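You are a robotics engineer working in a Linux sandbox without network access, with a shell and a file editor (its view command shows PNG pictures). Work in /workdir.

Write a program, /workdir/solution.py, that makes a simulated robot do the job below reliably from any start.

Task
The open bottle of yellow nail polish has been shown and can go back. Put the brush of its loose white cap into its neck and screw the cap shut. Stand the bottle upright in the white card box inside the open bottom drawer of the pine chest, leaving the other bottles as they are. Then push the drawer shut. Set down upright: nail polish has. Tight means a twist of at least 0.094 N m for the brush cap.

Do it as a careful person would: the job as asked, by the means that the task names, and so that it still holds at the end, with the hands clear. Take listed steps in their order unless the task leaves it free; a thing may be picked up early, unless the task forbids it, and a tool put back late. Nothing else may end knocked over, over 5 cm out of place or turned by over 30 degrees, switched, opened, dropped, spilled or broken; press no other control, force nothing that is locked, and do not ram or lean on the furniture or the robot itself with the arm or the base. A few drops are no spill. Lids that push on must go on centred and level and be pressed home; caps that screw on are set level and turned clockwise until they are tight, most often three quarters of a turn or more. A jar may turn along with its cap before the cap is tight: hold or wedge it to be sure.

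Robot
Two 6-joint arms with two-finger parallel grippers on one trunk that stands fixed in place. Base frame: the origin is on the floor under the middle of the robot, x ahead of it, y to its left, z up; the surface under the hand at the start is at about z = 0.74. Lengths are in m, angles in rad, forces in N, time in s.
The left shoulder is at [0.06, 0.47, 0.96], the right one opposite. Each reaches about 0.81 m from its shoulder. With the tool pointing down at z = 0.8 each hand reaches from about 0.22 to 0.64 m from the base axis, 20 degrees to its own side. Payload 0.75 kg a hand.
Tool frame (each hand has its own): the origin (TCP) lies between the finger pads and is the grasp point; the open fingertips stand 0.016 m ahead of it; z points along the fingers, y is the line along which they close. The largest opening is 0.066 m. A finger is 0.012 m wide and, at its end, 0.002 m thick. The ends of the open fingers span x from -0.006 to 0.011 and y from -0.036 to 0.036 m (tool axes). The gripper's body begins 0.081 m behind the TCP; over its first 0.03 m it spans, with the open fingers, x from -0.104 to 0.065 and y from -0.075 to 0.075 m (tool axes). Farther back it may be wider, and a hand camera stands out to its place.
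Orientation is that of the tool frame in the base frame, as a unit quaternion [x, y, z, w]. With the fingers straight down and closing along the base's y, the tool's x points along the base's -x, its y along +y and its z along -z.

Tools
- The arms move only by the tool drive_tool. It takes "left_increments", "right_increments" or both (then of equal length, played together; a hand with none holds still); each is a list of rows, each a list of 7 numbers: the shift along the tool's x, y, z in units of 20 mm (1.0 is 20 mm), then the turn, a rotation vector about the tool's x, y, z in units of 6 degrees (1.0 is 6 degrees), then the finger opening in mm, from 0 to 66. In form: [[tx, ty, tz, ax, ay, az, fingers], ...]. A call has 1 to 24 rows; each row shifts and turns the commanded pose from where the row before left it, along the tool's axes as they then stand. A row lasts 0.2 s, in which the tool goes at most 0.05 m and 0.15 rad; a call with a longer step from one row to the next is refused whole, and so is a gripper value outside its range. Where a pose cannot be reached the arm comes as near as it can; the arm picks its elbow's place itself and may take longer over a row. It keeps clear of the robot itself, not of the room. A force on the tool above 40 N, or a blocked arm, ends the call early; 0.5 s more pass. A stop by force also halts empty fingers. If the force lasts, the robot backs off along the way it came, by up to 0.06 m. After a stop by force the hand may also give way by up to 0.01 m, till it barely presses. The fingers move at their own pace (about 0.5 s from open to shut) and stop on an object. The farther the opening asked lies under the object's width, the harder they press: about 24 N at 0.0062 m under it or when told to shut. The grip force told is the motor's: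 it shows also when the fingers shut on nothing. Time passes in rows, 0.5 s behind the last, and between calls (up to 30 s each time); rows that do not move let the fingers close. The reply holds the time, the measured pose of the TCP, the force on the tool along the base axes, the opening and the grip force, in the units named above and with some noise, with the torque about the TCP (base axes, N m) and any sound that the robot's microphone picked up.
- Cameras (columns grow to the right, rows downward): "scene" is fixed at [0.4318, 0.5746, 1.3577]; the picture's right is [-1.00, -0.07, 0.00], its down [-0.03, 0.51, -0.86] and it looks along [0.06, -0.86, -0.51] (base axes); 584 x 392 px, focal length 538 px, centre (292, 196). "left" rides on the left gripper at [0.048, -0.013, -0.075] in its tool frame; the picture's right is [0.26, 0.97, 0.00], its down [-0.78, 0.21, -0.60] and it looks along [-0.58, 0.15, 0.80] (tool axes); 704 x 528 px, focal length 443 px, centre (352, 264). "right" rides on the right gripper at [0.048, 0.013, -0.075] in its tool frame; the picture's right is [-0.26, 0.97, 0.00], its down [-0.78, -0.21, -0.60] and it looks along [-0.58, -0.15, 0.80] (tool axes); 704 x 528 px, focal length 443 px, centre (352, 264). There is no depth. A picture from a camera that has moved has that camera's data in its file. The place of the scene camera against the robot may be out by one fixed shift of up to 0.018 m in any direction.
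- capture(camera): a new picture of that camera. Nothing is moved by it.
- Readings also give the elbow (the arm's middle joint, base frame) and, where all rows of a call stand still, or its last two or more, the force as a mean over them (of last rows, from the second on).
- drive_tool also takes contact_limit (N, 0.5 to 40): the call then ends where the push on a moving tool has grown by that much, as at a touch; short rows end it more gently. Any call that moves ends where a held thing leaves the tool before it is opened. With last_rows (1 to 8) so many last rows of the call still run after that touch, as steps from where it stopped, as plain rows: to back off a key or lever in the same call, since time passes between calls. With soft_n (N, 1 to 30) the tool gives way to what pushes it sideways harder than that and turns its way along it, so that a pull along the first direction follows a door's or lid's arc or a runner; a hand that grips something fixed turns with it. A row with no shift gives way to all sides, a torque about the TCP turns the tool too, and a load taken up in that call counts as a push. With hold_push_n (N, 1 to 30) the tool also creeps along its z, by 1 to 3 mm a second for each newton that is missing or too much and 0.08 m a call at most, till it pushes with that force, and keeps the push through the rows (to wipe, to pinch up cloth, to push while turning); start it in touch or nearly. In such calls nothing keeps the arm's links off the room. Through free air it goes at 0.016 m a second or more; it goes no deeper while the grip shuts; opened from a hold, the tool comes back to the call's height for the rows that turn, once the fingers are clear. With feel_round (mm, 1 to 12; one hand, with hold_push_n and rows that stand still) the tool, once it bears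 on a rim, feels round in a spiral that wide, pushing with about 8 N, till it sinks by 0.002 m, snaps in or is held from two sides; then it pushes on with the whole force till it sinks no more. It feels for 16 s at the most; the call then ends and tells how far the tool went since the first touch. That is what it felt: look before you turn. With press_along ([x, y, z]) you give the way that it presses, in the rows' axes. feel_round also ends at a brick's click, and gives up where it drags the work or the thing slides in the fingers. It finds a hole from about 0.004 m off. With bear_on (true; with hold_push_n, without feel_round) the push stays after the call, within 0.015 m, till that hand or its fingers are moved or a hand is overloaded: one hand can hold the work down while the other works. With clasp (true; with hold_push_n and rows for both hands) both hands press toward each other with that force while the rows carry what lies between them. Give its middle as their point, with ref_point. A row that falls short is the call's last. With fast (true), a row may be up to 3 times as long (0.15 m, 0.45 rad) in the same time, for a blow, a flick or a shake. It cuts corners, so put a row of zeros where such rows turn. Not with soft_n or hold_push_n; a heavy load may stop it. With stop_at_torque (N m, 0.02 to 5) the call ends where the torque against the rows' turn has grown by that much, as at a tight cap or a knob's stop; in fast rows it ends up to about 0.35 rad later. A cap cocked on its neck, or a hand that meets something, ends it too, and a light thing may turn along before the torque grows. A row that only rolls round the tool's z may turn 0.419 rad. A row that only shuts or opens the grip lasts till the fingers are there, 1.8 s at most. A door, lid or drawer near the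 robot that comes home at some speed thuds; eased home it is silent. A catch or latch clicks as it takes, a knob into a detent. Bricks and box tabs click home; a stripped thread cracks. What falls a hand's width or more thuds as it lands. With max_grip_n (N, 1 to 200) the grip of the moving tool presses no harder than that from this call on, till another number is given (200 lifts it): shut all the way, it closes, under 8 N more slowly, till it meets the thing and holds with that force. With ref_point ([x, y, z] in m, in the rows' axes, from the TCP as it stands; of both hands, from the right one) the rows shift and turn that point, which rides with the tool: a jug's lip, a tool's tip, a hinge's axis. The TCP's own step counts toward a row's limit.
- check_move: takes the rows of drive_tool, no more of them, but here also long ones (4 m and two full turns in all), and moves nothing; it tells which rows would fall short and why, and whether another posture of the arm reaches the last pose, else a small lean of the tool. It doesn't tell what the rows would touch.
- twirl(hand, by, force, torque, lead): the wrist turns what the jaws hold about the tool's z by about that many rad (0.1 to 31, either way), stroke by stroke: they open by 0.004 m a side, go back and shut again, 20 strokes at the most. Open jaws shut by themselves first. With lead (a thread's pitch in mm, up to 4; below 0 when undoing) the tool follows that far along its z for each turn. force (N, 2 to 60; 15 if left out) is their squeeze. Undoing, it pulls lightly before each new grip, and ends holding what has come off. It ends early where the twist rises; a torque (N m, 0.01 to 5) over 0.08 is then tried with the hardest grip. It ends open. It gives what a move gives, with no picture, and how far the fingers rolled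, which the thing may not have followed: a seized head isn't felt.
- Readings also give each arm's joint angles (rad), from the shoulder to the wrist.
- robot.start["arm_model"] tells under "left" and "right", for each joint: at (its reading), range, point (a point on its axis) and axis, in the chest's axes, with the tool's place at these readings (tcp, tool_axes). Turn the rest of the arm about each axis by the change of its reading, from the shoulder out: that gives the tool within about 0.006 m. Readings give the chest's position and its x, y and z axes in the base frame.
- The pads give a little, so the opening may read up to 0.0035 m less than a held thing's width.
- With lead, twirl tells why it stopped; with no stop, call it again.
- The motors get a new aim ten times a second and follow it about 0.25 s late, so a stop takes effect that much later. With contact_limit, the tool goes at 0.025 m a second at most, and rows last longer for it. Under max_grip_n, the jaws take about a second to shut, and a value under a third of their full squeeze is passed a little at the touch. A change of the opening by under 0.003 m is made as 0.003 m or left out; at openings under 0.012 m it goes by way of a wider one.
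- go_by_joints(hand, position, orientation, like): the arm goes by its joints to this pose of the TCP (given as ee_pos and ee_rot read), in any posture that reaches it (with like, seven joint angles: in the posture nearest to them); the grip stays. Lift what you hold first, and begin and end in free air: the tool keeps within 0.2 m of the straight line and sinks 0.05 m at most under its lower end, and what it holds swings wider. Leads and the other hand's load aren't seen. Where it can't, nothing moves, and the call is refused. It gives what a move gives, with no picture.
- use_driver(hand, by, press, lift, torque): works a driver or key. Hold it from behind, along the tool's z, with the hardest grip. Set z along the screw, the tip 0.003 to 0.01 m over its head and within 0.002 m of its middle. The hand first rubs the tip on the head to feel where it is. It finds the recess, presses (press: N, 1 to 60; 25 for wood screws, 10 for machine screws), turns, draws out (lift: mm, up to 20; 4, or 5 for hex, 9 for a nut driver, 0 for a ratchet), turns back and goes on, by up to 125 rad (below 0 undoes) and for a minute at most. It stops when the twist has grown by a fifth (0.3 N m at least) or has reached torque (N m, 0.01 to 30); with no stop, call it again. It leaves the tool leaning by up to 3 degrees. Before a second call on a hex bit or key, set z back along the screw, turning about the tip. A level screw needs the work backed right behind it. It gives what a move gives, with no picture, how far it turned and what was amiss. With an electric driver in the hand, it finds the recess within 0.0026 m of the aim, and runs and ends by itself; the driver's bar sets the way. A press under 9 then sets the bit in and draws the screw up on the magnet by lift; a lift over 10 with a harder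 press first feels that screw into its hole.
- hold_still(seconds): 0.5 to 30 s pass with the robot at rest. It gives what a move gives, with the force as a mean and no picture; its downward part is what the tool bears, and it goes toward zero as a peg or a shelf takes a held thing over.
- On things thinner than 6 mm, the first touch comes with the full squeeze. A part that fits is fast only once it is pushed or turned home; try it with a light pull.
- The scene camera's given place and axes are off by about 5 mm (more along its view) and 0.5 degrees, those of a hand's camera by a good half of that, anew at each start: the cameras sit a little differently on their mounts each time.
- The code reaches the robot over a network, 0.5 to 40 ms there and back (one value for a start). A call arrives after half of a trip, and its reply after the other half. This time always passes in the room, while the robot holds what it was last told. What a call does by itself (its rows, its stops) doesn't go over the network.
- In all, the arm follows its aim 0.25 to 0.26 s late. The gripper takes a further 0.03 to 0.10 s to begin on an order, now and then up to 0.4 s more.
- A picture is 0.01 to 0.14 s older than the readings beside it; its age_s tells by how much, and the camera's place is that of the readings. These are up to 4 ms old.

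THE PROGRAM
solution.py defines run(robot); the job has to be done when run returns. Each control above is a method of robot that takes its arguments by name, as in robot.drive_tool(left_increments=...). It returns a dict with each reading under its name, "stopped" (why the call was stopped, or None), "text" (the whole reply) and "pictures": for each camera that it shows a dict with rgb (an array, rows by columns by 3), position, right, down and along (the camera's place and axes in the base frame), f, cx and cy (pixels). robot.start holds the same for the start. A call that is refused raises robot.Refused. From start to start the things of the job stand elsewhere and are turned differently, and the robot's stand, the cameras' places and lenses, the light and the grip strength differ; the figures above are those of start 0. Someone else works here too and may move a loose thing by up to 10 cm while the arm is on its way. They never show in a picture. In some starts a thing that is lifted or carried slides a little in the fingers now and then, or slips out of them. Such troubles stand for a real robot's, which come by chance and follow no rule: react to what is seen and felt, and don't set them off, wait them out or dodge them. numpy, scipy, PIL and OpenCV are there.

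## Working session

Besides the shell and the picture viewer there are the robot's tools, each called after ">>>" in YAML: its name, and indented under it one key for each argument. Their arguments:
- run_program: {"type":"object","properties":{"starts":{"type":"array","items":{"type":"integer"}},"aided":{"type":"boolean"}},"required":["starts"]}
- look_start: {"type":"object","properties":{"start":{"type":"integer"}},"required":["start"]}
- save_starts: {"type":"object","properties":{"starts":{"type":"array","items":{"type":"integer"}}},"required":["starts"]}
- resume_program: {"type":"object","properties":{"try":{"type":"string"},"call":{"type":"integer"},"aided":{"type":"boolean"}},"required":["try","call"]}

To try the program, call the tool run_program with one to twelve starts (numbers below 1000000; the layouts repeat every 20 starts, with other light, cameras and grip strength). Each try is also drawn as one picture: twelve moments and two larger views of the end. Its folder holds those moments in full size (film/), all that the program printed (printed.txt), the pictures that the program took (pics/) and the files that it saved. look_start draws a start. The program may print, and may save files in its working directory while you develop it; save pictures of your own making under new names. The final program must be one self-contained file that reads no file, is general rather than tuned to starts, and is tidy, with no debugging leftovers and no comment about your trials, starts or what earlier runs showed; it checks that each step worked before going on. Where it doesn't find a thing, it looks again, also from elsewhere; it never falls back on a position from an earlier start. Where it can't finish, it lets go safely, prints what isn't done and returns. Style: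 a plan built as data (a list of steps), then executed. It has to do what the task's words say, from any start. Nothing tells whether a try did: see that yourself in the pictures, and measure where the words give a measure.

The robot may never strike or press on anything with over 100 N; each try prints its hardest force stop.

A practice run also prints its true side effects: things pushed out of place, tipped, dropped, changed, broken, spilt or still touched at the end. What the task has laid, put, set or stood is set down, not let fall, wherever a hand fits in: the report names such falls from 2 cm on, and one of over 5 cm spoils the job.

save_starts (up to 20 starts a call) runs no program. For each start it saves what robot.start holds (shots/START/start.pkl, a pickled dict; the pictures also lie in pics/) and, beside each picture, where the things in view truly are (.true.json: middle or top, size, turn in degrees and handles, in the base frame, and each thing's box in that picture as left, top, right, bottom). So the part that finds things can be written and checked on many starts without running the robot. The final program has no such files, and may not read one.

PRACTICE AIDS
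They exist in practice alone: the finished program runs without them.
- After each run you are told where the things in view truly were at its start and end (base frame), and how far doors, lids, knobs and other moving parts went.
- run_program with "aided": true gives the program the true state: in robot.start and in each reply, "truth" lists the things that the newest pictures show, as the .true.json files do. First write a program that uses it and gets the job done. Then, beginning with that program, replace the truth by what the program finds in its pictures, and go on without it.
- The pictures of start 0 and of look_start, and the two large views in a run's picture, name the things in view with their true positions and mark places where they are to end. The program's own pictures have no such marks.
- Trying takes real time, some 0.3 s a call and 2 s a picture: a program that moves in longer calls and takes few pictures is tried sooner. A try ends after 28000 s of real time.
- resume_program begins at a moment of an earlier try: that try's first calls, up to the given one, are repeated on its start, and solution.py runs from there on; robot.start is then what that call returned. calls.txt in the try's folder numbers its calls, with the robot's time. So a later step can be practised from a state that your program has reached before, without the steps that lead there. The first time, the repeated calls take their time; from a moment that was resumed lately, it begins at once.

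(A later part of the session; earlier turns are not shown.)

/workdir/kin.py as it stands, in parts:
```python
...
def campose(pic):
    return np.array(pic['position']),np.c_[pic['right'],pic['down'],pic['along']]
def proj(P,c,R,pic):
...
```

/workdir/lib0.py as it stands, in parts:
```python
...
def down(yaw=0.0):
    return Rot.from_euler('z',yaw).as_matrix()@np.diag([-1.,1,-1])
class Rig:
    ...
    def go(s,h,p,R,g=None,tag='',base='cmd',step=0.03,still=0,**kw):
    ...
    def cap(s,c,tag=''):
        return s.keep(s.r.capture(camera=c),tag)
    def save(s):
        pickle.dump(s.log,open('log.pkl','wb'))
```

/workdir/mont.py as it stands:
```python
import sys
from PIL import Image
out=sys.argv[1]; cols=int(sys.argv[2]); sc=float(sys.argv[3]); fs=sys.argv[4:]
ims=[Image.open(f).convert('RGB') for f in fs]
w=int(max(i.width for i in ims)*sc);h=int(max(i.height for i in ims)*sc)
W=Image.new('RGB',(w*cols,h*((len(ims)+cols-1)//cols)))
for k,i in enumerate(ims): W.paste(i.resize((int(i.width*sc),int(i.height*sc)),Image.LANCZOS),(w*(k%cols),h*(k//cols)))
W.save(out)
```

View /workdir/v/a.png

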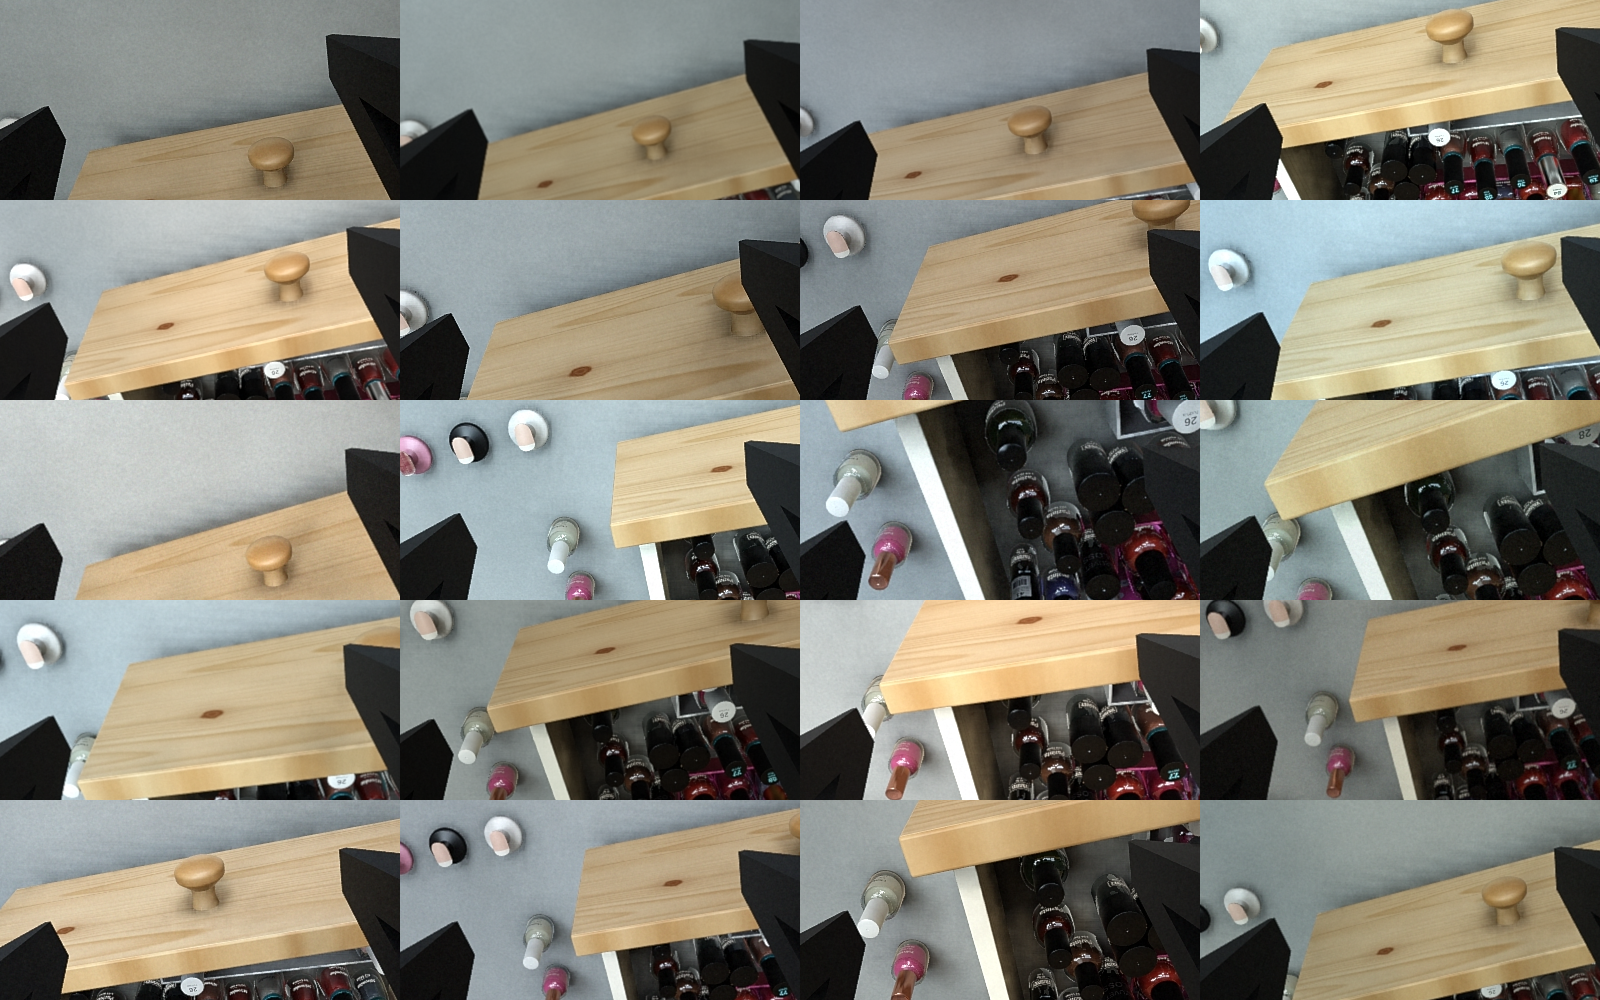

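```bash
cd /workdir
cat > e3.py <<'E'
def tool(yaw,pitch):
    return Rot.from_euler('z',yaw).as_matrix()@Rot.from_euler('y',-pitch).as_matrix()@np.diag([-1.,1,-1])
def run(robot):
    g=Rig(robot)
    T=[o for o in robot.start['truth'] if 'foot_top_z' in o and o['foot_top_z'][0]<0.75]
    b=np.array([o for o in T if o['name']=='nail polish bottle'][0]['centre']);c=np.array([o for o in T if o['name']=='brush cap'][0]['centre'])
    try:
        g.go('left',[0.28,0.3,0.95],down(0.6),tag='leftaway')
        g.go('right',[0.28,-0.25,1.0],down(-0.3),tag='r')
        g.go('right',[0.28,-0.25,0.9],down(-1.2),tag='r')
        for w in (66,50,35,20,0):
            g.go('right',*g.cmd['right'],g=w,still=4,tag=f'w{w}');g.cap('right',f'fr{w}')
        for w in (66,35,0):
            g.go('left',*g.cmd['left'],g=w,still=4,tag=f'w{w}');g.cap('left',f'fl{w}')
        g.go('right',[0.3,-0.25,0.92],down(1.57),g=66,tag='r')
        for n,o in(('b',b),('c',c)):
            for k,(d,z,pt) in enumerate([(0.02,0.85,0.3),(0.03,0.81,0.6),(0.015,0.795,0.8)]):
                g.go('right',[o[0]-0.005,o[1]-d,z],tool(1.57,pt),tag=n,still=2);g.cap('right',f'{n}{k}')
            g.go('right',[o[0],o[1]-0.03,0.9],tool(1.57,0.3),tag=n)
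        g.cap('scene','s')
    finally:
        g.save()
E
cat lib0.py e3.py > solution.py
```

```text
(no output)
```

>>> run_program:
  starts: [8]
  aided: true

```text
start 8: the program ran to its end; ended at 37 s after 35 calls; force stops 0; side effects: none; picture: runs/005_start8/film.png
truly, at the start (base frame, m): nail polish bottle middle [0.378, -0.119, 0.765], turned -52.0 degrees; white card box top [0.535, -0.202, 0.802], turned -93.0 degrees; bottom drawer middle [0.643, -0.248, 0.831], slid to 0.253 (shut 0.0, open 0.27); brush cap middle [0.33, 0.0, 0.769], turned -90.0 degrees; swatch plate middle [0.45, 0.04, 0.745], turned -90.0 degrees; brush cap middle [0.517, -0.279, 0.84], turned -94.0 degrees; brush cap middle [0.552, -0.125, 0.84], turned -94.0 degrees; brush cap middle [0.545, -0.271, 0.84], turned -94.0 degrees; nail polish bottle middle [0.517, -0.279, 0.827], turned -94.0 degrees; nail polish bottle middle [0.552, -0.125, 0.827], turned -94.0 degrees; buffing block middle [0.53, 0.04, 0.752], turned -86.0 degrees; brush cap middle [0.545, -0.362, 0.836], turned -60.0 degrees; nail polish bottle middle [0.545, -0.271, 0.827], turned -94.0 degrees; card box middle [0.535, -0.202, 0.818], turned -93.0 degrees; brush cap middle [0.616, -0.122, 0.843], turned -70.0 degrees; brush cap middle [0.592, -0.266, 0.843], turned -98.0 degrees
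truly, at the end (base frame, m): nail polish bottle middle [0.378, -0.119, 0.765], turned -52.0 degrees; white card box top [0.535, -0.202, 0.802], turned -93.0 degrees; bottom drawer middle [0.643, -0.248, 0.831], slid to 0.253 (shut 0.0, open 0.27); brush cap middle [0.33, 0.0, 0.769], turned -90.0 degrees; swatch plate middle [0.45, 0.04, 0.745], turned -90.0 degrees; brush cap middle [0.552, -0.125, 0.84], turned -94.0 degrees; nail polish bottle middle [0.552, -0.125, 0.827], turned -94.0 degrees; buffing block middle [0.53, 0.04, 0.752], turned -86.0 degrees; brush cap middle [0.46, 0.42, 0.779], turned -90.0 degrees; brush cap middle [0.49, 0.365, 0.779], turned -90.0 degrees; card box middle [0.535, -0.202, 0.818], turned -93.0 degrees; settled polish bottle middle [0.46, 0.42, 0.765], turned -90.0 degrees; settled polish bottle middle [0.49, 0.365, 0.765], turned -90.0 degrees; brush cap middle [0.601, -0.153, 0.843], turned -105.0 degrees; brush cap middle [0.616, -0.122, 0.843], turned -70.0 degrees; nail polish bottle middle [0.601, -0.153, 0.824], turned -105.0 degrees
truly, parts that move: bottom drawer slides from 0 (shut) to 270 (open) mm: 253 at the start, 253 to 253 on the way, 253 at the end
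leftaway t 2.5 err mm [ 0.8 -0.2 -0.9] deg [-0.28  0.51 -0.19] F [9.9, -8.5, 2.7] T [0.29, 0.24, -0.01] w 0.066 0.1 None []
r t 3.7 err mm [ 3.3 -0.3 -2.8] deg [-0.72  0.57  0.28] F [10.6, 10.5, 3.4] T [-0.3, 0.23, 0.04] w 0.066 0.1 None []
r t 5.8 err mm [2.4 3.7 5.9] deg [ 0.5 -0.9  0.2] F [1.3, 1.1, 6.3] T [-0.23, 0.35, -0.02] w 0.066 0.0 None []
w66 t 7.3 err mm [2.1 3.5 4.7] deg [ 0.47 -0.74  0.2 ] F [1.4, 0.8, 6.2] T [-0.22, 0.34, -0.03] w 0.066 0.0 None []
w50 t 9.0 err mm [1.9 3.3 4.4] deg [ 0.4  -0.83  0.2 ] F [-0.4, -1.2, 4.5] T [0.05, -0.01, -0.01] w 0.0501 0.0 None []
w35 t 10.7 err mm [1.9 3.1 3.6] deg [ 0.28 -0.61  0.2 ] F [-0.8, -3.2, 3.1] T [0.09, -0.03, 0.02] w 0.035 0.0 None []
w20 t 12.5 err mm [1.5 3.2 3.4] deg [ 0.5  -0.48  0.26] F [-2.0, -1.0, 3.7] T [-0.2, 0.07, -0.03] w 0.02 0.0 None []
w0 t 14.2 err mm [2.  2.2 3.2] deg [ 0.28 -0.61  0.26] F [2.0, 1.0, 3.9] T [-0.11, 0.23, -0.01] w 0.0 19.9 None []
w66 t 15.7 err mm [-0.3  1.9 -1.2] deg [-0.42  0.59 -0.08] F [4.7, -5.0, -1.3] T [0.1, 0.02, 0.03] w 0.066 0.2 None []
w35 t 17.4 err mm [-0.1  1.9 -0.6] deg [-0.57  0.3  -0.05] F [8.6, -6.5, 1.4] T [0.17, 0.34, -0.02] w 0.035 0.2 None []
w0 t 19.2 err mm [-0.3  2.  -0.7] deg [-0.57  0.3  -0.05] F [6.1, -6.0, 0.4] T [0.18, 0.13, 0.0] w 0.0 19.3 None []
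r t 24.5 err mm [-0.7 -0.6  0.5] deg [ 0.08 -0.41 -0.28] F [-7.3, -5.5, -1.0] T [0.04, -0.08, -0.02] w 0.0657 0.1 None []
b t 26.6 err mm [-0.7 -0.8  0.5] deg [-0.28  0.01 -0.03] F [-11.0, -8.9, 2.9] T [-0.28, 0.31, 0.11] w 0.0657 0.0 None []
b t 28.1 err mm [4.5 4.7 5.1] deg [ 0.34 -0.67  0.01] F [2.2, 1.4, 6.0] T [-0.06, 0.0, 0.09] w 0.0657 0.0 None []
b t 29.5 err mm [2.4 2.9 5. ] deg [ 0.08 -0.84 -0.05] F [0.2, 1.7, 5.7] T [-0.32, -0.25, -0.17] w 0.0657 0.0 None []
b t 31.0 err mm [ -0.5  -3.1 -17.3] deg [-0.69  1.3  -0.41] F [-1.4, -0.8, -9.7] T [0.2, -0.19, -0.09] w 0.0657 0.0 None []
c t 32.9 err mm [ 1.9 -4.   0.2] deg [-0.36 -0.07 -0.05] F [-9.6, -15.6, 4.0] T [-0.28, 0.34, 0.07] w 0.0657 0.0 None []
c t 34.4 err mm [2.3 1.9 3. ] deg [ 0.16 -0.43  0.34] F [1.5, 2.1, 4.7] T [-0.1, 0.26, 0.24] w 0.0657 0.1 None []
c t 35.8 err mm [3.2 2.4 4.2] deg [ 0.19 -1.16  0.08] F [0.6, 3.3, 4.5] T [-0.24, -0.26, -0.18] w 0.0657 0.1 None []
c t 37.4 err mm [ -0.5  -4.6 -19.7] deg [-1.58  1.02 -0.21] F [-0.3, -0.7, -8.6] T [0.33, -0.18, -0.11] w 0.0657 0.0 None []
```

```bash
cd /workdir; python3 mont.py v/a.png 4 0.55 $(ls runs/005_start8/pics/*.png | tail -15)
```

```text
(no output)
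```

View /workdir/v/a.png

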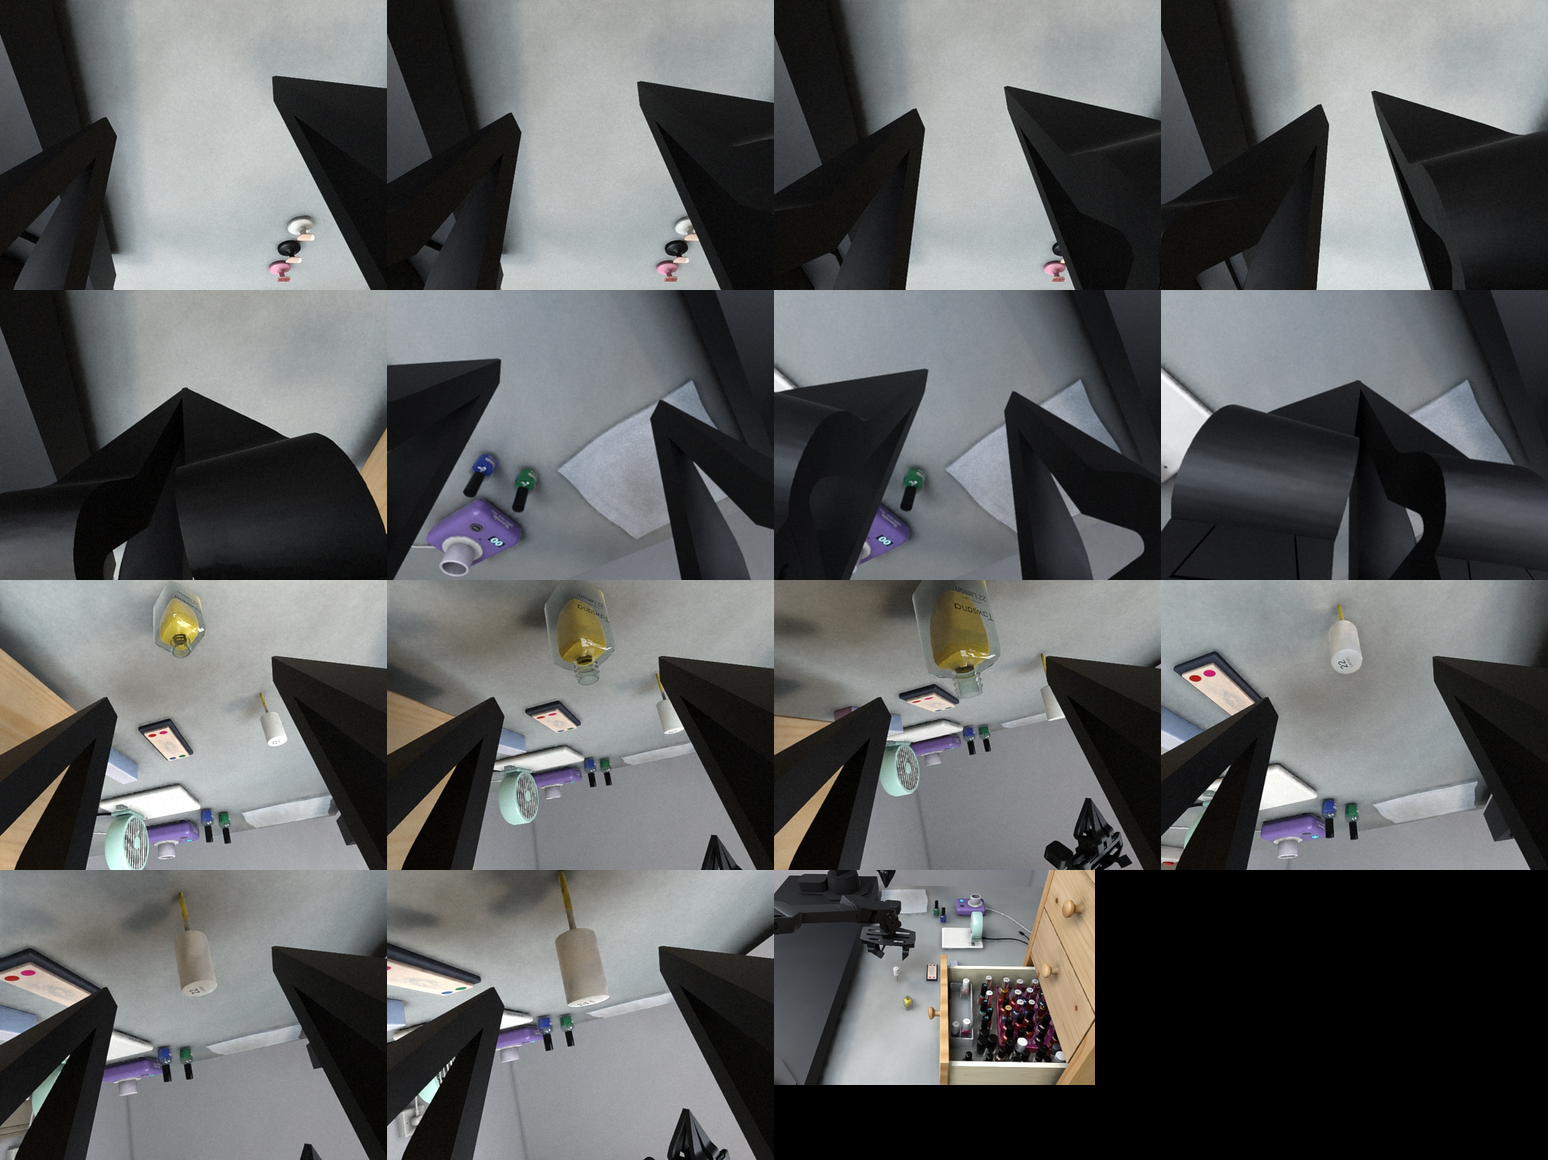

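```bash
cd /workdir; ls runs/005_start8/pics/*.png | tail -7; python3 -c "
from PIL import Image
import glob
f=sorted(glob.glob('runs/005_start8/pics/*.png'))[-7:]
W=Image.new('RGB',(1600,900))
W.paste(Image.open(f[2]).crop((230,0,430,240)).resize((750,900),Image.BICUBIC),(0,0))
W.paste(Image.open(f[5]).crop((290,0,420,260)).resize((450,900),Image.BICUBIC),(750,0))
W.paste(Image.open(f[0]).crop((270,0,380,150)).resize((400,545),Image.BICUBIC),(1200,0))
W.save('v/a.png')"
```

```text
runs/005_start8/pics/026_right.png
runs/005_start8/pics/028_right.png
runs/005_start8/pics/030_right.png
runs/005_start8/pics/034_right.png
runs/005_start8/pics/036_right.png
runs/005_start8/pics/038_right.png
runs/005_start8/pics/041_scene.png
```

View /workdir/v/a.png

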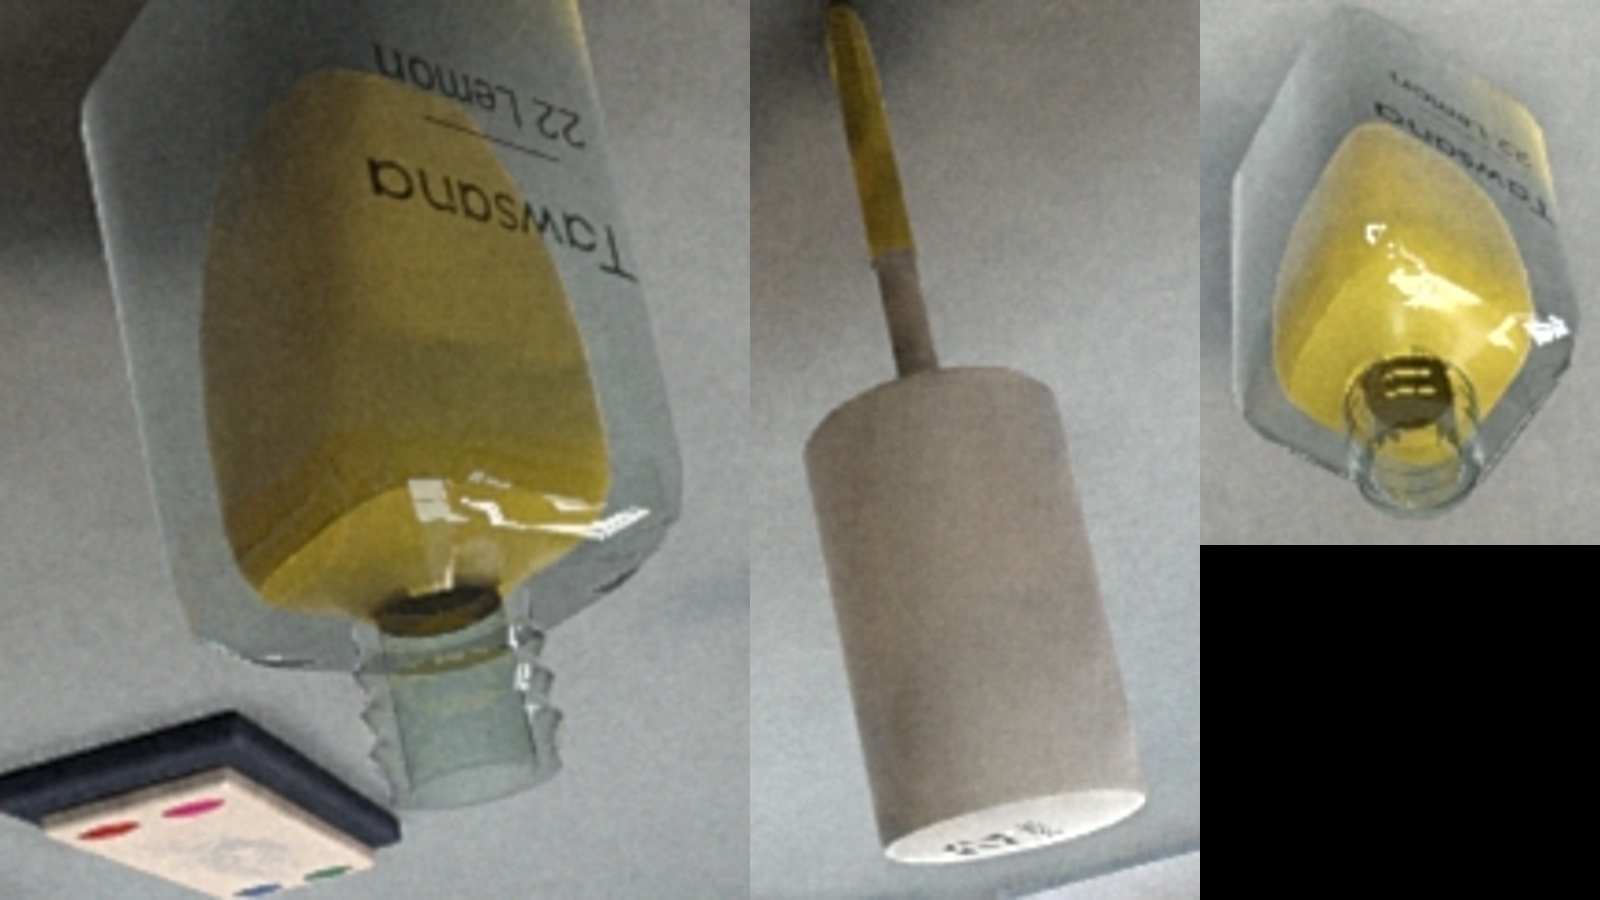

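```bash
cd /workdir; python3 -c "
from PIL import Image
import glob,numpy as np
f=sorted(glob.glob('runs/005_start8/pics/*.png'))[-15:]
W=Image.new('RGB',(1600,800))
def g(fn,c):
    a=np.array(Image.open(fn).crop((c[0]-40,c[1]-20,c[0]+40,c[1]+60)).convert('RGB'))/255.
    return Image.fromarray((a**0.5*255).astype('uint8')).resize((400,400),Image.BICUBIC)
for k,(i,c) in enumerate([(0,(192,212)),(0,(496,137)),(3,(290,188)),(3,(385,165)),(4,(336,176)),(5,(205,125)),(5,(496,200)),(7,(360,165))]):
    W.paste(g(f[i],c),(400*(k%4),400*(k//4)))
W.save('v/a.png')"
```

```text
(no output)
```

View /workdir/v/a.png

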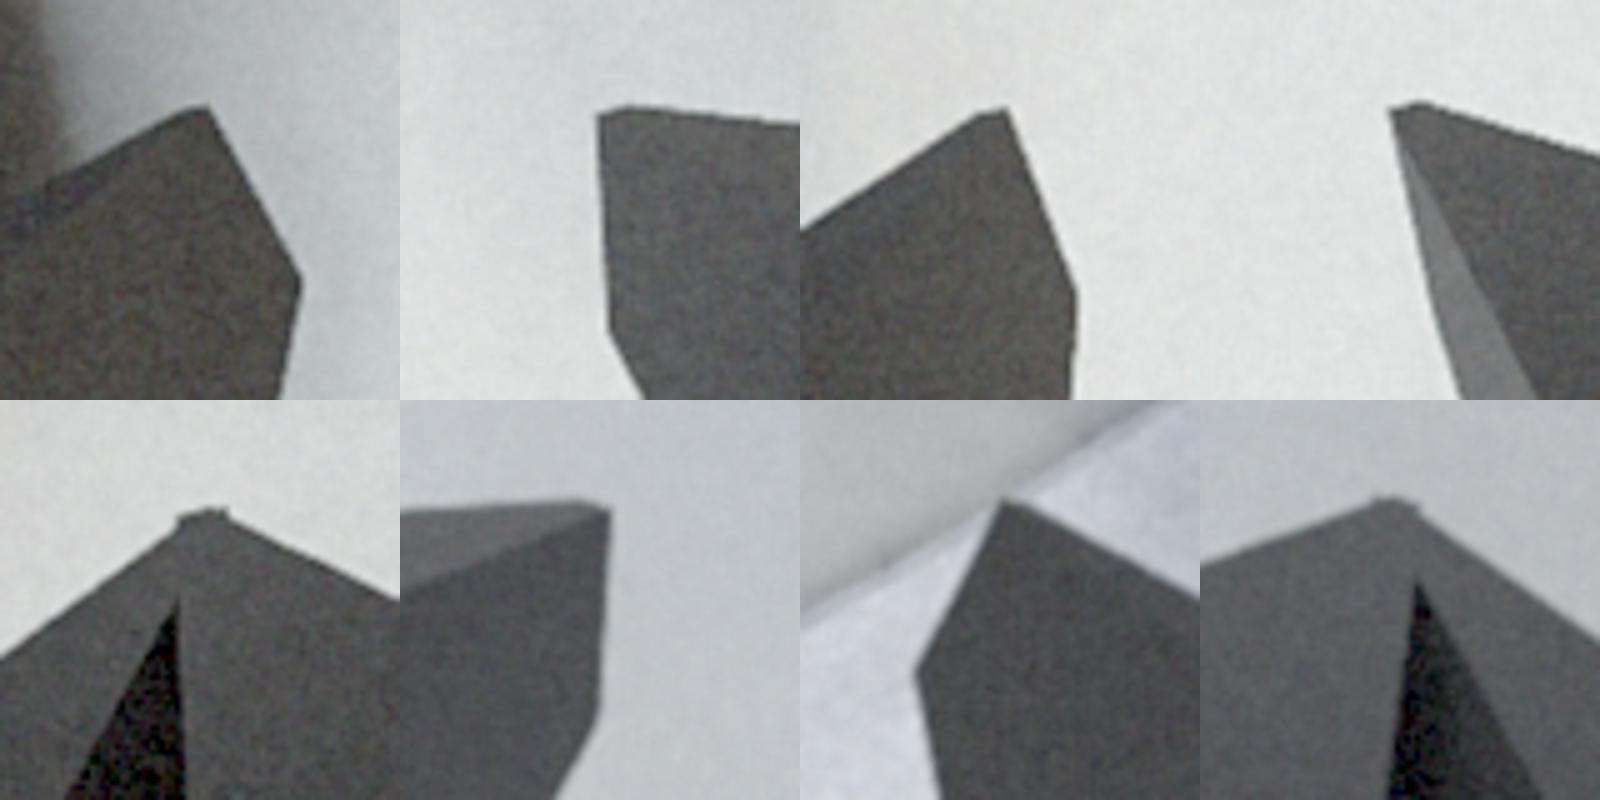

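```bash
cd /workdir; cat > vis.py <<'E'
import numpy as np, cv2
from scipy.spatial.transform import Rotation as Rot
from scipy.optimize import least_squares
from scipy import ndimage as ni

def unit(v):
    v=np.asarray(v,float); return v/np.linalg.norm(v,axis=-1,keepdims=True)

class View:
    """A picture with its camera's place and axes in some frame."""
    def __init__(s,pic,pos=None,axes=None):
        s.rgb=pic['rgb']; s.f=pic['f']; s.c0=np.array([pic['cx'],pic['cy']])-0.5
        s.pos=np.array(pic['position'] if pos is None else pos,float)
        s.axes=Rot.from_matrix(np.c_[pic['right'],pic['down'],pic['along']]).as_matrix() if axes is None else axes
        s.img=cv2.GaussianBlur(s.rgb.astype(np.float32),(0,0),0.7)
    def px(s,P):
        x=(np.asarray(P)-s.pos)@s.axes
        return s.c0+s.f*x[...,:2]/x[...,2:]
    def ray(s,u):
        u=(np.asarray(u,float)-s.c0)/s.f
        return np.concatenate([u,np.ones_like(u[...,:1])],-1)@s.axes.T
    def at_height(s,u,z):
        d=s.ray(u); return s.pos+d*(z-s.pos[2])/d[...,2:]
    def sample(s,u,img=None):
        img=s.img if img is None else img
        u=np.asarray(u,np.float32); sh=u.shape[:-1]; u=u.reshape(len(u),-1,2)
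        return cv2.remap(img,u[...,0],u[...,1],cv2.INTER_LINEAR,borderMode=cv2.BORDER_REPLICATE).reshape(*sh,-1)

def edges(view,pts,nrm,reach,sign):
    t=np.arange(-reach-1,reach+1.01,0.5); tan=nrm[:,::-1]*[1,-1]
    prof=sum(view.sample((pts+k*tan)[:,None]+t[None,:,None]*nrm[:,None]) for k in(-1.5,0,1.5))/3
    g=prof[:,2:]-prof[:,:-2]; t=t[1:-1]
    sign=np.broadcast_to(sign,len(pts))[:,None]
    m=np.where(sign==0,np.sqrt((g**2).mean(2)),np.maximum(g.mean(2)*sign,0))
    peak=(m[:,1:-1]>=m[:,2:])&(m[:,1:-1]>=m[:,:-2])
    k=np.argmax(peak*m[:,1:-1]*np.exp(-0.5*(t[1:-1]/reach)**2),1)+1; i=np.arange(len(k))
    a,b,c=m[i,k-1],m[i,k],m[i,k+1]
    off=t[k]+0.25*np.clip((a-c)/np.minimum(a-2*b+c,-1e-6),-1,1)
    h,w=view.rgb.shape[:2]
    ok=peak[i,k-1]&(pts>2).all(1)&(pts<[w-3,h-3]).all(1)
    return off,b*ok

def seg(view,a,b,n,lo=0.1,hi=0.9):
    t=np.linspace(lo,hi,n)[:,None]; u=view.px(a+(b-a)*t); d=unit(u[-1]-u[0])
    return u,np.tile([d[1],-d[0]],(n,1))

def fit(models,x0,reaches,prior=None,full=6.0):
    """models: list of (view, fn(x)->(pts,normals,sign))"""
    x=np.array(x0,float)
    for reach in reaches:
        T=[]
        for v,fn in models:
            p,n,sg=fn(x); off,st=edges(v,p,n,reach,sg)
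            T.append((p+n*off[:,None],n,np.minimum(st/full,1)))
        def res(x):
            r=[((fn(x)[0]-t)*n).sum(1)*w for (v,fn),(t,n,w) in zip(models,T)]
            return np.concatenate(r+([prior(x)] if prior else []))
        x=least_squares(res,x,loss='soft_l1' if reach>3 else 'cauchy',f_scale=max(0.4,reach/6),x_scale='jac',max_nfev=12).x
    r=np.concatenate([((fn(x)[0]-t)*n).sum(1) for (v,fn),(t,n,w) in zip(models,T)]); w=np.concatenate([t[2] for t in T])
    return x,float(((abs(r)<1)*w).mean()),float(np.median(abs(r)))

def draw(view,ptsets,box=None,zoom=4):
    allp=np.vstack(ptsets)
    if box is None: box=np.r_[allp.min(0)-12,allp.max(0)+12].astype(int)
    x0,y0,x1,y1=box; x0=max(x0,0);y0=max(y0,0)
    im=cv2.resize(view.rgb[y0:y1,x0:x1],None,fx=zoom,fy=zoom,interpolation=cv2.INTER_CUBIC).copy()
    for P,col in zip(ptsets,[(255,0,0),(0,255,0),(0,80,255),(255,0,255)]*5):
        for p in P: cv2.circle(im,(int(((p[0]-x0+.5)*zoom-.5)*8),int(((p[1]-y0+.5)*zoom-.5)*8)),8,col,-1,cv2.LINE_AA,3)
    return im
def sheet(ims,fn,W=1600):
    rows=[];cur=[];w=0
    for im in ims:
        if w+im.shape[1]>W and cur: rows.append(cur);cur=[];w=0
        cur.append(im);w+=im.shape[1]
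    rows.append(cur)
    out=np.zeros((sum(max(i.shape[0] for i in r) for r in rows),max(W,max(i.shape[1] for i in ims)),3),np.uint8);y=0
    for r in rows:
        x=0
        for i in r: out[y:y+i.shape[0],x:x+i.shape[1]]=i;x+=i.shape[1]
        y+=max(i.shape[0] for i in r)
    cv2.imwrite(fn,out[...,::-1])
E
cat > a5.py <<'E'
from vis import *
import pickle
np.set_printoptions(precision=2,suppress=True,linewidth=200)
M={}
for h in('right','left'):
    Rs=[]
    for s in range(20):
        st=pickle.load(open(f'shots/{s}/start.pkl','rb'));v=View(st['pictures'][h])
        Rs.append(np.array(st['arm_model'][h]['tool_axes'])@v.axes)
    M[h]=Rot.from_matrix(Rs).mean().as_matrix(); print(h,np.round(M[h].T,4).tolist())
pickle.dump(M,open('M.pkl','wb'))
log=pickle.load(open('runs/005_start8/log.pkl','rb'))
P={t:r['pictures'] for t,r in log if 'taken' in r}
def finger(view,g,w,cam):
    xa,xb,ya,za,zb,yc,dx,dy,ex,ey=g
    view.pos=cam;out=[]
    for s in(-1,1):
        A=np.array([xa,s*(w+ya),za]);B=np.array([xb,s*(w+ya),zb]);C=np.array([xa,s*(w+yc),za])
        D=C+[dx,s*dy,-20];E=B+[ex,s*ey,-20]
        for a,b,n in((D,C,14),(A,B,12),(B,E,14)):
            u,nr=seg(view,a,b,n);out.append((u,nr*-s))
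    return np.vstack([o[0] for o in out]),np.vstack([o[1] for o in out]),1
models=[]
for h,ws,k in(('right',(66,50.1,35,20),0),('left',(66,35),1)):
    for w in ws:
        v=View(P[f'f{h[0]}{int(w)}'][h],[0,0,0],M[h])
        models.append((v,lambda x,v=v,w=w,k=k:finger(v,x[:10],w/2,x[10+3*k:13+3*k])))
x0=np.array([5,-5,-1,16,16,0.3,5,6,-5,0,48,10.5,-75,48,-13,-75.])
x,q,r=fit(models,x0,[16,12,8,5,3,2,2],prior=lambda x:np.array([x[0]+x[1],x[3]-16,(x[4]-x[3])*.1])*30)
print(x,q,r)
sheet([draw(v,[fn(x)[0]],zoom=1) for v,fn in models],'v/a.png')
E
python3 a5.py
```

```text
right [[-0.2561, 0.9666, 0.0001], [-0.7757, -0.2055, -0.5967], [-0.5768, -0.1529, 0.8024]]
left [[0.2558, 0.9667, 0.0002], [-0.7757, 0.2054, -0.5967], [-0.5769, 0.1525, 0.8024]]
[  4.92  -4.92  -0.02  16.    16.     1.81   3.91   8.61  -7.07   1.91  44.22  13.93 -70.14  44.07 -12.02 -75.44] 0.9621479960986309 0.13544870565626682
```

View /workdir/v/a.png

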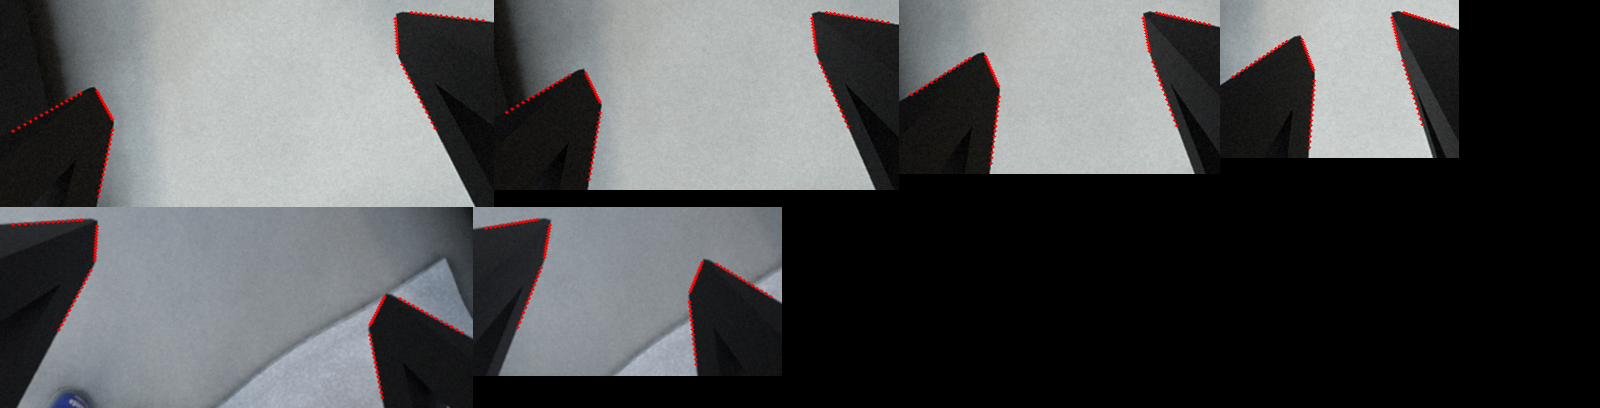

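```bash
cd /workdir; cat > a6.py <<'E'
from vis import *
import pickle
np.set_printoptions(precision=2,suppress=True,linewidth=200)
M=pickle.load(open('M.pkl','rb'))
def finger(view,g,w,cam):
    xa,xb,ya,za,zb,yc,dx,dy,ex,ey=g
    view.pos=cam;out=[]
    for s in(-1,1):
        A=np.array([xa,s*(w+ya),za]);B=np.array([xb,s*(w+ya),zb]);C=np.array([xa,s*(w+yc),za])
        D=C+[dx,s*dy,-20];E=B+[ex,s*ey,-20]
        for a,b,n in((D,C,14),(A,B,12),(B,E,14)):
            u,nr=seg(view,a,b,n);out.append((u,nr*-s))
    return np.vstack([o[0] for o in out]),np.vstack([o[1] for o in out]),1
G=[4.92,-4.92,-0.02,16,16,1.81,3.91,8.61,-7.07,1.91]
ms=[];X=[]
for s in range(20):
    st=pickle.load(open(f'shots/{s}/start.pkl','rb'));o=''
    for h,sg in(('right',1),('left',-1)):
        v=View(st['pictures'][h],[0,0,0],M[h]);w=st[h+'_grip_width']*500
        fn=lambda x,v=v,w=w:finger(v,G,w,x)
        x,q,r=fit([(v,fn)],[46,12.8*sg,-74],[30,20,10,5,3,2])
        o+=f' {x} {q:.2f} {r:.2f}';X.append(x*[1,sg,1]);ms.append((v,w,x))
    print(s,o)
X=np.array(X);print(X.mean(0),X.std(0),np.median(X,0))
E
python3 a6.py
```

```text
0  [ 44.22  15.62 -79.28] 0.97 0.22 [ 44.26  -8.85 -71.96] 0.82 0.18
1  [ 47.29  11.43 -81.38] 1.00 0.10 [ 44.48 -11.68 -75.31] 0.97 0.18
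2  [ 46.51  12.49 -74.88] 1.00 0.17 [ 44.51 -15.   -75.63] 0.82 0.21
3  [ 43.41   9.96 -76.58] 0.84 0.23 [ 48.97 -11.03 -78.3 ] 1.00 0.14
4  [ 41.65  12.5  -74.33] 0.82 0.32 [ 43.88 -12.89 -71.23] 1.00 0.15
5  [ 44.39  13.78 -75.29] 1.00 0.31 [ 42.8  -13.35 -71.83] 0.82 0.24
6  [ 43.68  11.54 -76.81] 0.83 0.31 [ 48.7  -12.94 -77.56] 1.00 0.16
7  [ 43.7    9.96 -72.77] 1.00 0.16 [ 46.42 -11.8  -75.35] 0.88 0.23
8  [ 44.17  13.95 -70.05] 0.99 0.16 [ 44.1  -12.04 -75.48] 0.89 0.14
9  [ 45.46  12.47 -76.56] 0.97 0.20 [ 41.32 -12.07 -73.2 ] 1.00 0.15
10  [ 45.    14.49 -73.1 ] 0.57 0.61 [ 46.64 -14.34 -80.27] 0.83 0.27
11  [ 46.44  14.64 -78.01] 0.70 0.38 [ 49.28 -11.57 -74.34] 0.91 0.33
12  [ 45.03  13.34 -74.43] 0.89 0.37 [ 44.14  -8.99 -74.51] 0.90 0.19
13  [ 43.18  16.39 -71.7 ] 0.94 0.27 [ 42.75 -13.38 -73.76] 1.00 0.23
14  [ 44.71  13.4  -78.26] 0.64 0.32 [ 47.94 -14.28 -71.02] 0.97 0.17
15  [ 42.32  10.2  -73.45] 0.96 0.18 [ 41.05 -14.   -73.62] 0.96 0.26
16  [ 45.63  14.14 -73.65] 0.91 0.22 [ 45.56 -15.68 -71.77] 0.68 0.26
17  [ 47.17  13.79 -76.  ] 0.88 0.28 [ 48.78 -14.03 -77.87] 1.00 0.19
18  [ 44.55  15.48 -77.46] 0.72 0.25 [ 44.7  -10.37 -78.58] 0.98 0.15
19  [ 47.99  10.17 -77.62] 1.00 0.15 [ 43.34 -13.23 -73.54] 0.85 0.32
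[ 45.    12.78 -75.17] [2.09 1.86 2.67] [ 44.53  13.09 -75.09]
```

```bash
cd /workdir; cat >> vis.py <<'E'

def basis(axis,toward):
    e1=unit(toward-axis*(toward@axis)); return e1,np.cross(axis,e1)
def arc(view,centre,e1,e2,r,ang):
    d=np.cos(ang)[:,None]*e1+np.sin(ang)[:,None]*e2
    u=view.px(centre+r*d); t=view.px(centre+r*(d+1e-3*np.cross(np.cross(e1,e2),d)))-u
    n=unit(t[:,::-1]*[1,-1]); n*=np.sign(((u-view.px(centre))*n).sum(1))[:,None]
    return u,n
def flanks(view,top,bot,r0,r1,n,lo=0.08,hi=0.92):
    axis=unit(top-bot); to=view.pos-top; e1,e2=basis(axis,to); L=np.linalg.norm(top-bot)
    a=np.arccos(np.clip((r0+(r0-r1)/L*(to@axis))/(to@e1),-1,1)); out=[]
    for s in(-1,1):
        d=np.cos(a)*e1+s*np.sin(a)*e2
        u,nr=seg(view,top+r0*d,bot+r1*d,n,lo,hi)
        out.append((u,nr*np.sign((u[0]-view.px(top))@nr[0])))
    return out,a,e1,e2
def join(parts,sign=0):
    return np.vstack([p[0] for p in parts]),np.vstack([p[1] for p in parts]),sign
E
cat > a7.py <<'E'
from vis import *
import pickle
np.set_printoptions(precision=2,suppress=True,linewidth=200)
log=pickle.load(open('runs/005_start8/log.pkl','rb'))
P={t:r['pictures'] for t,r in log if 'taken' in r}
def capm(v,x,sh):
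    r0,r1,h,rs=sh
    top=x[:3];ax=unit([x[3],x[4],1]);bot=top-ax*h
    fl,a,e1,e2=flanks(v,top,bot,r0,r1,16)
    st,_,_,_=flanks(v,top-ax*38,top-ax*48,rs,rs,6)
    return join(fl+st+[arc(v,top,e1,e2,r0,np.linspace(0,6.28,48,endpoint=False)),arc(v,bot,e1,e2,r1,np.linspace(-.9,.9,20)*a)])
models=[];x0=[9,9,28,1.6]
for k,(t,u) in enumerate((('c0',(336,134)),('c1',(363,217)),('c2',(372,239)))):
    v=View(P[t]['right']);v.pos*=1000
    print(v.px(np.array([330,0,798.])), v.pos)
    d=unit(v.ray(u));x0+=[*(v.pos+d*np.linalg.norm(v.pos-[330,0,798])),0,0]
    models.append((v,lambda x,v=v,k=k:capm(v,x[4+5*k:9+5*k],x[:4])))
x,q,r=fit(models,x0,[10,8,6,4,3,2,2],prior=lambda x:np.array([x[1]-9])*50)
print(x[:4],q,r);print(x[4:].reshape(-1,5)*[1,1,1,57.3,57.3])
sheet([draw(v,[fn(x)[0],v.px(np.array([x[4+5*k:7+5*k]-unit([*x[7+5*k:9+5*k],1])*L for L in(54,56,58,60)]))],zoom=3) for k,(v,fn) in enumerate(models)],'v/a.png',900)
E
python3 a7.py
```

```text
[349.88 164.86] [314.  -92.4 907.8]
[357.48 229.4 ] [ 315.  -110.8  847.1]
[354.52 246.63] [ 315.4 -100.7  816.1]
[ 8.92  9.   28.38  1.45] 0.807016260064547 0.2801734270359906
[[332.03  -9.36 792.03  -2.99 -12.75]
 [327.85  -0.99 794.83  -1.89   1.06]
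 [326.98  -0.29 796.81  -2.04   0.5 ]]
```

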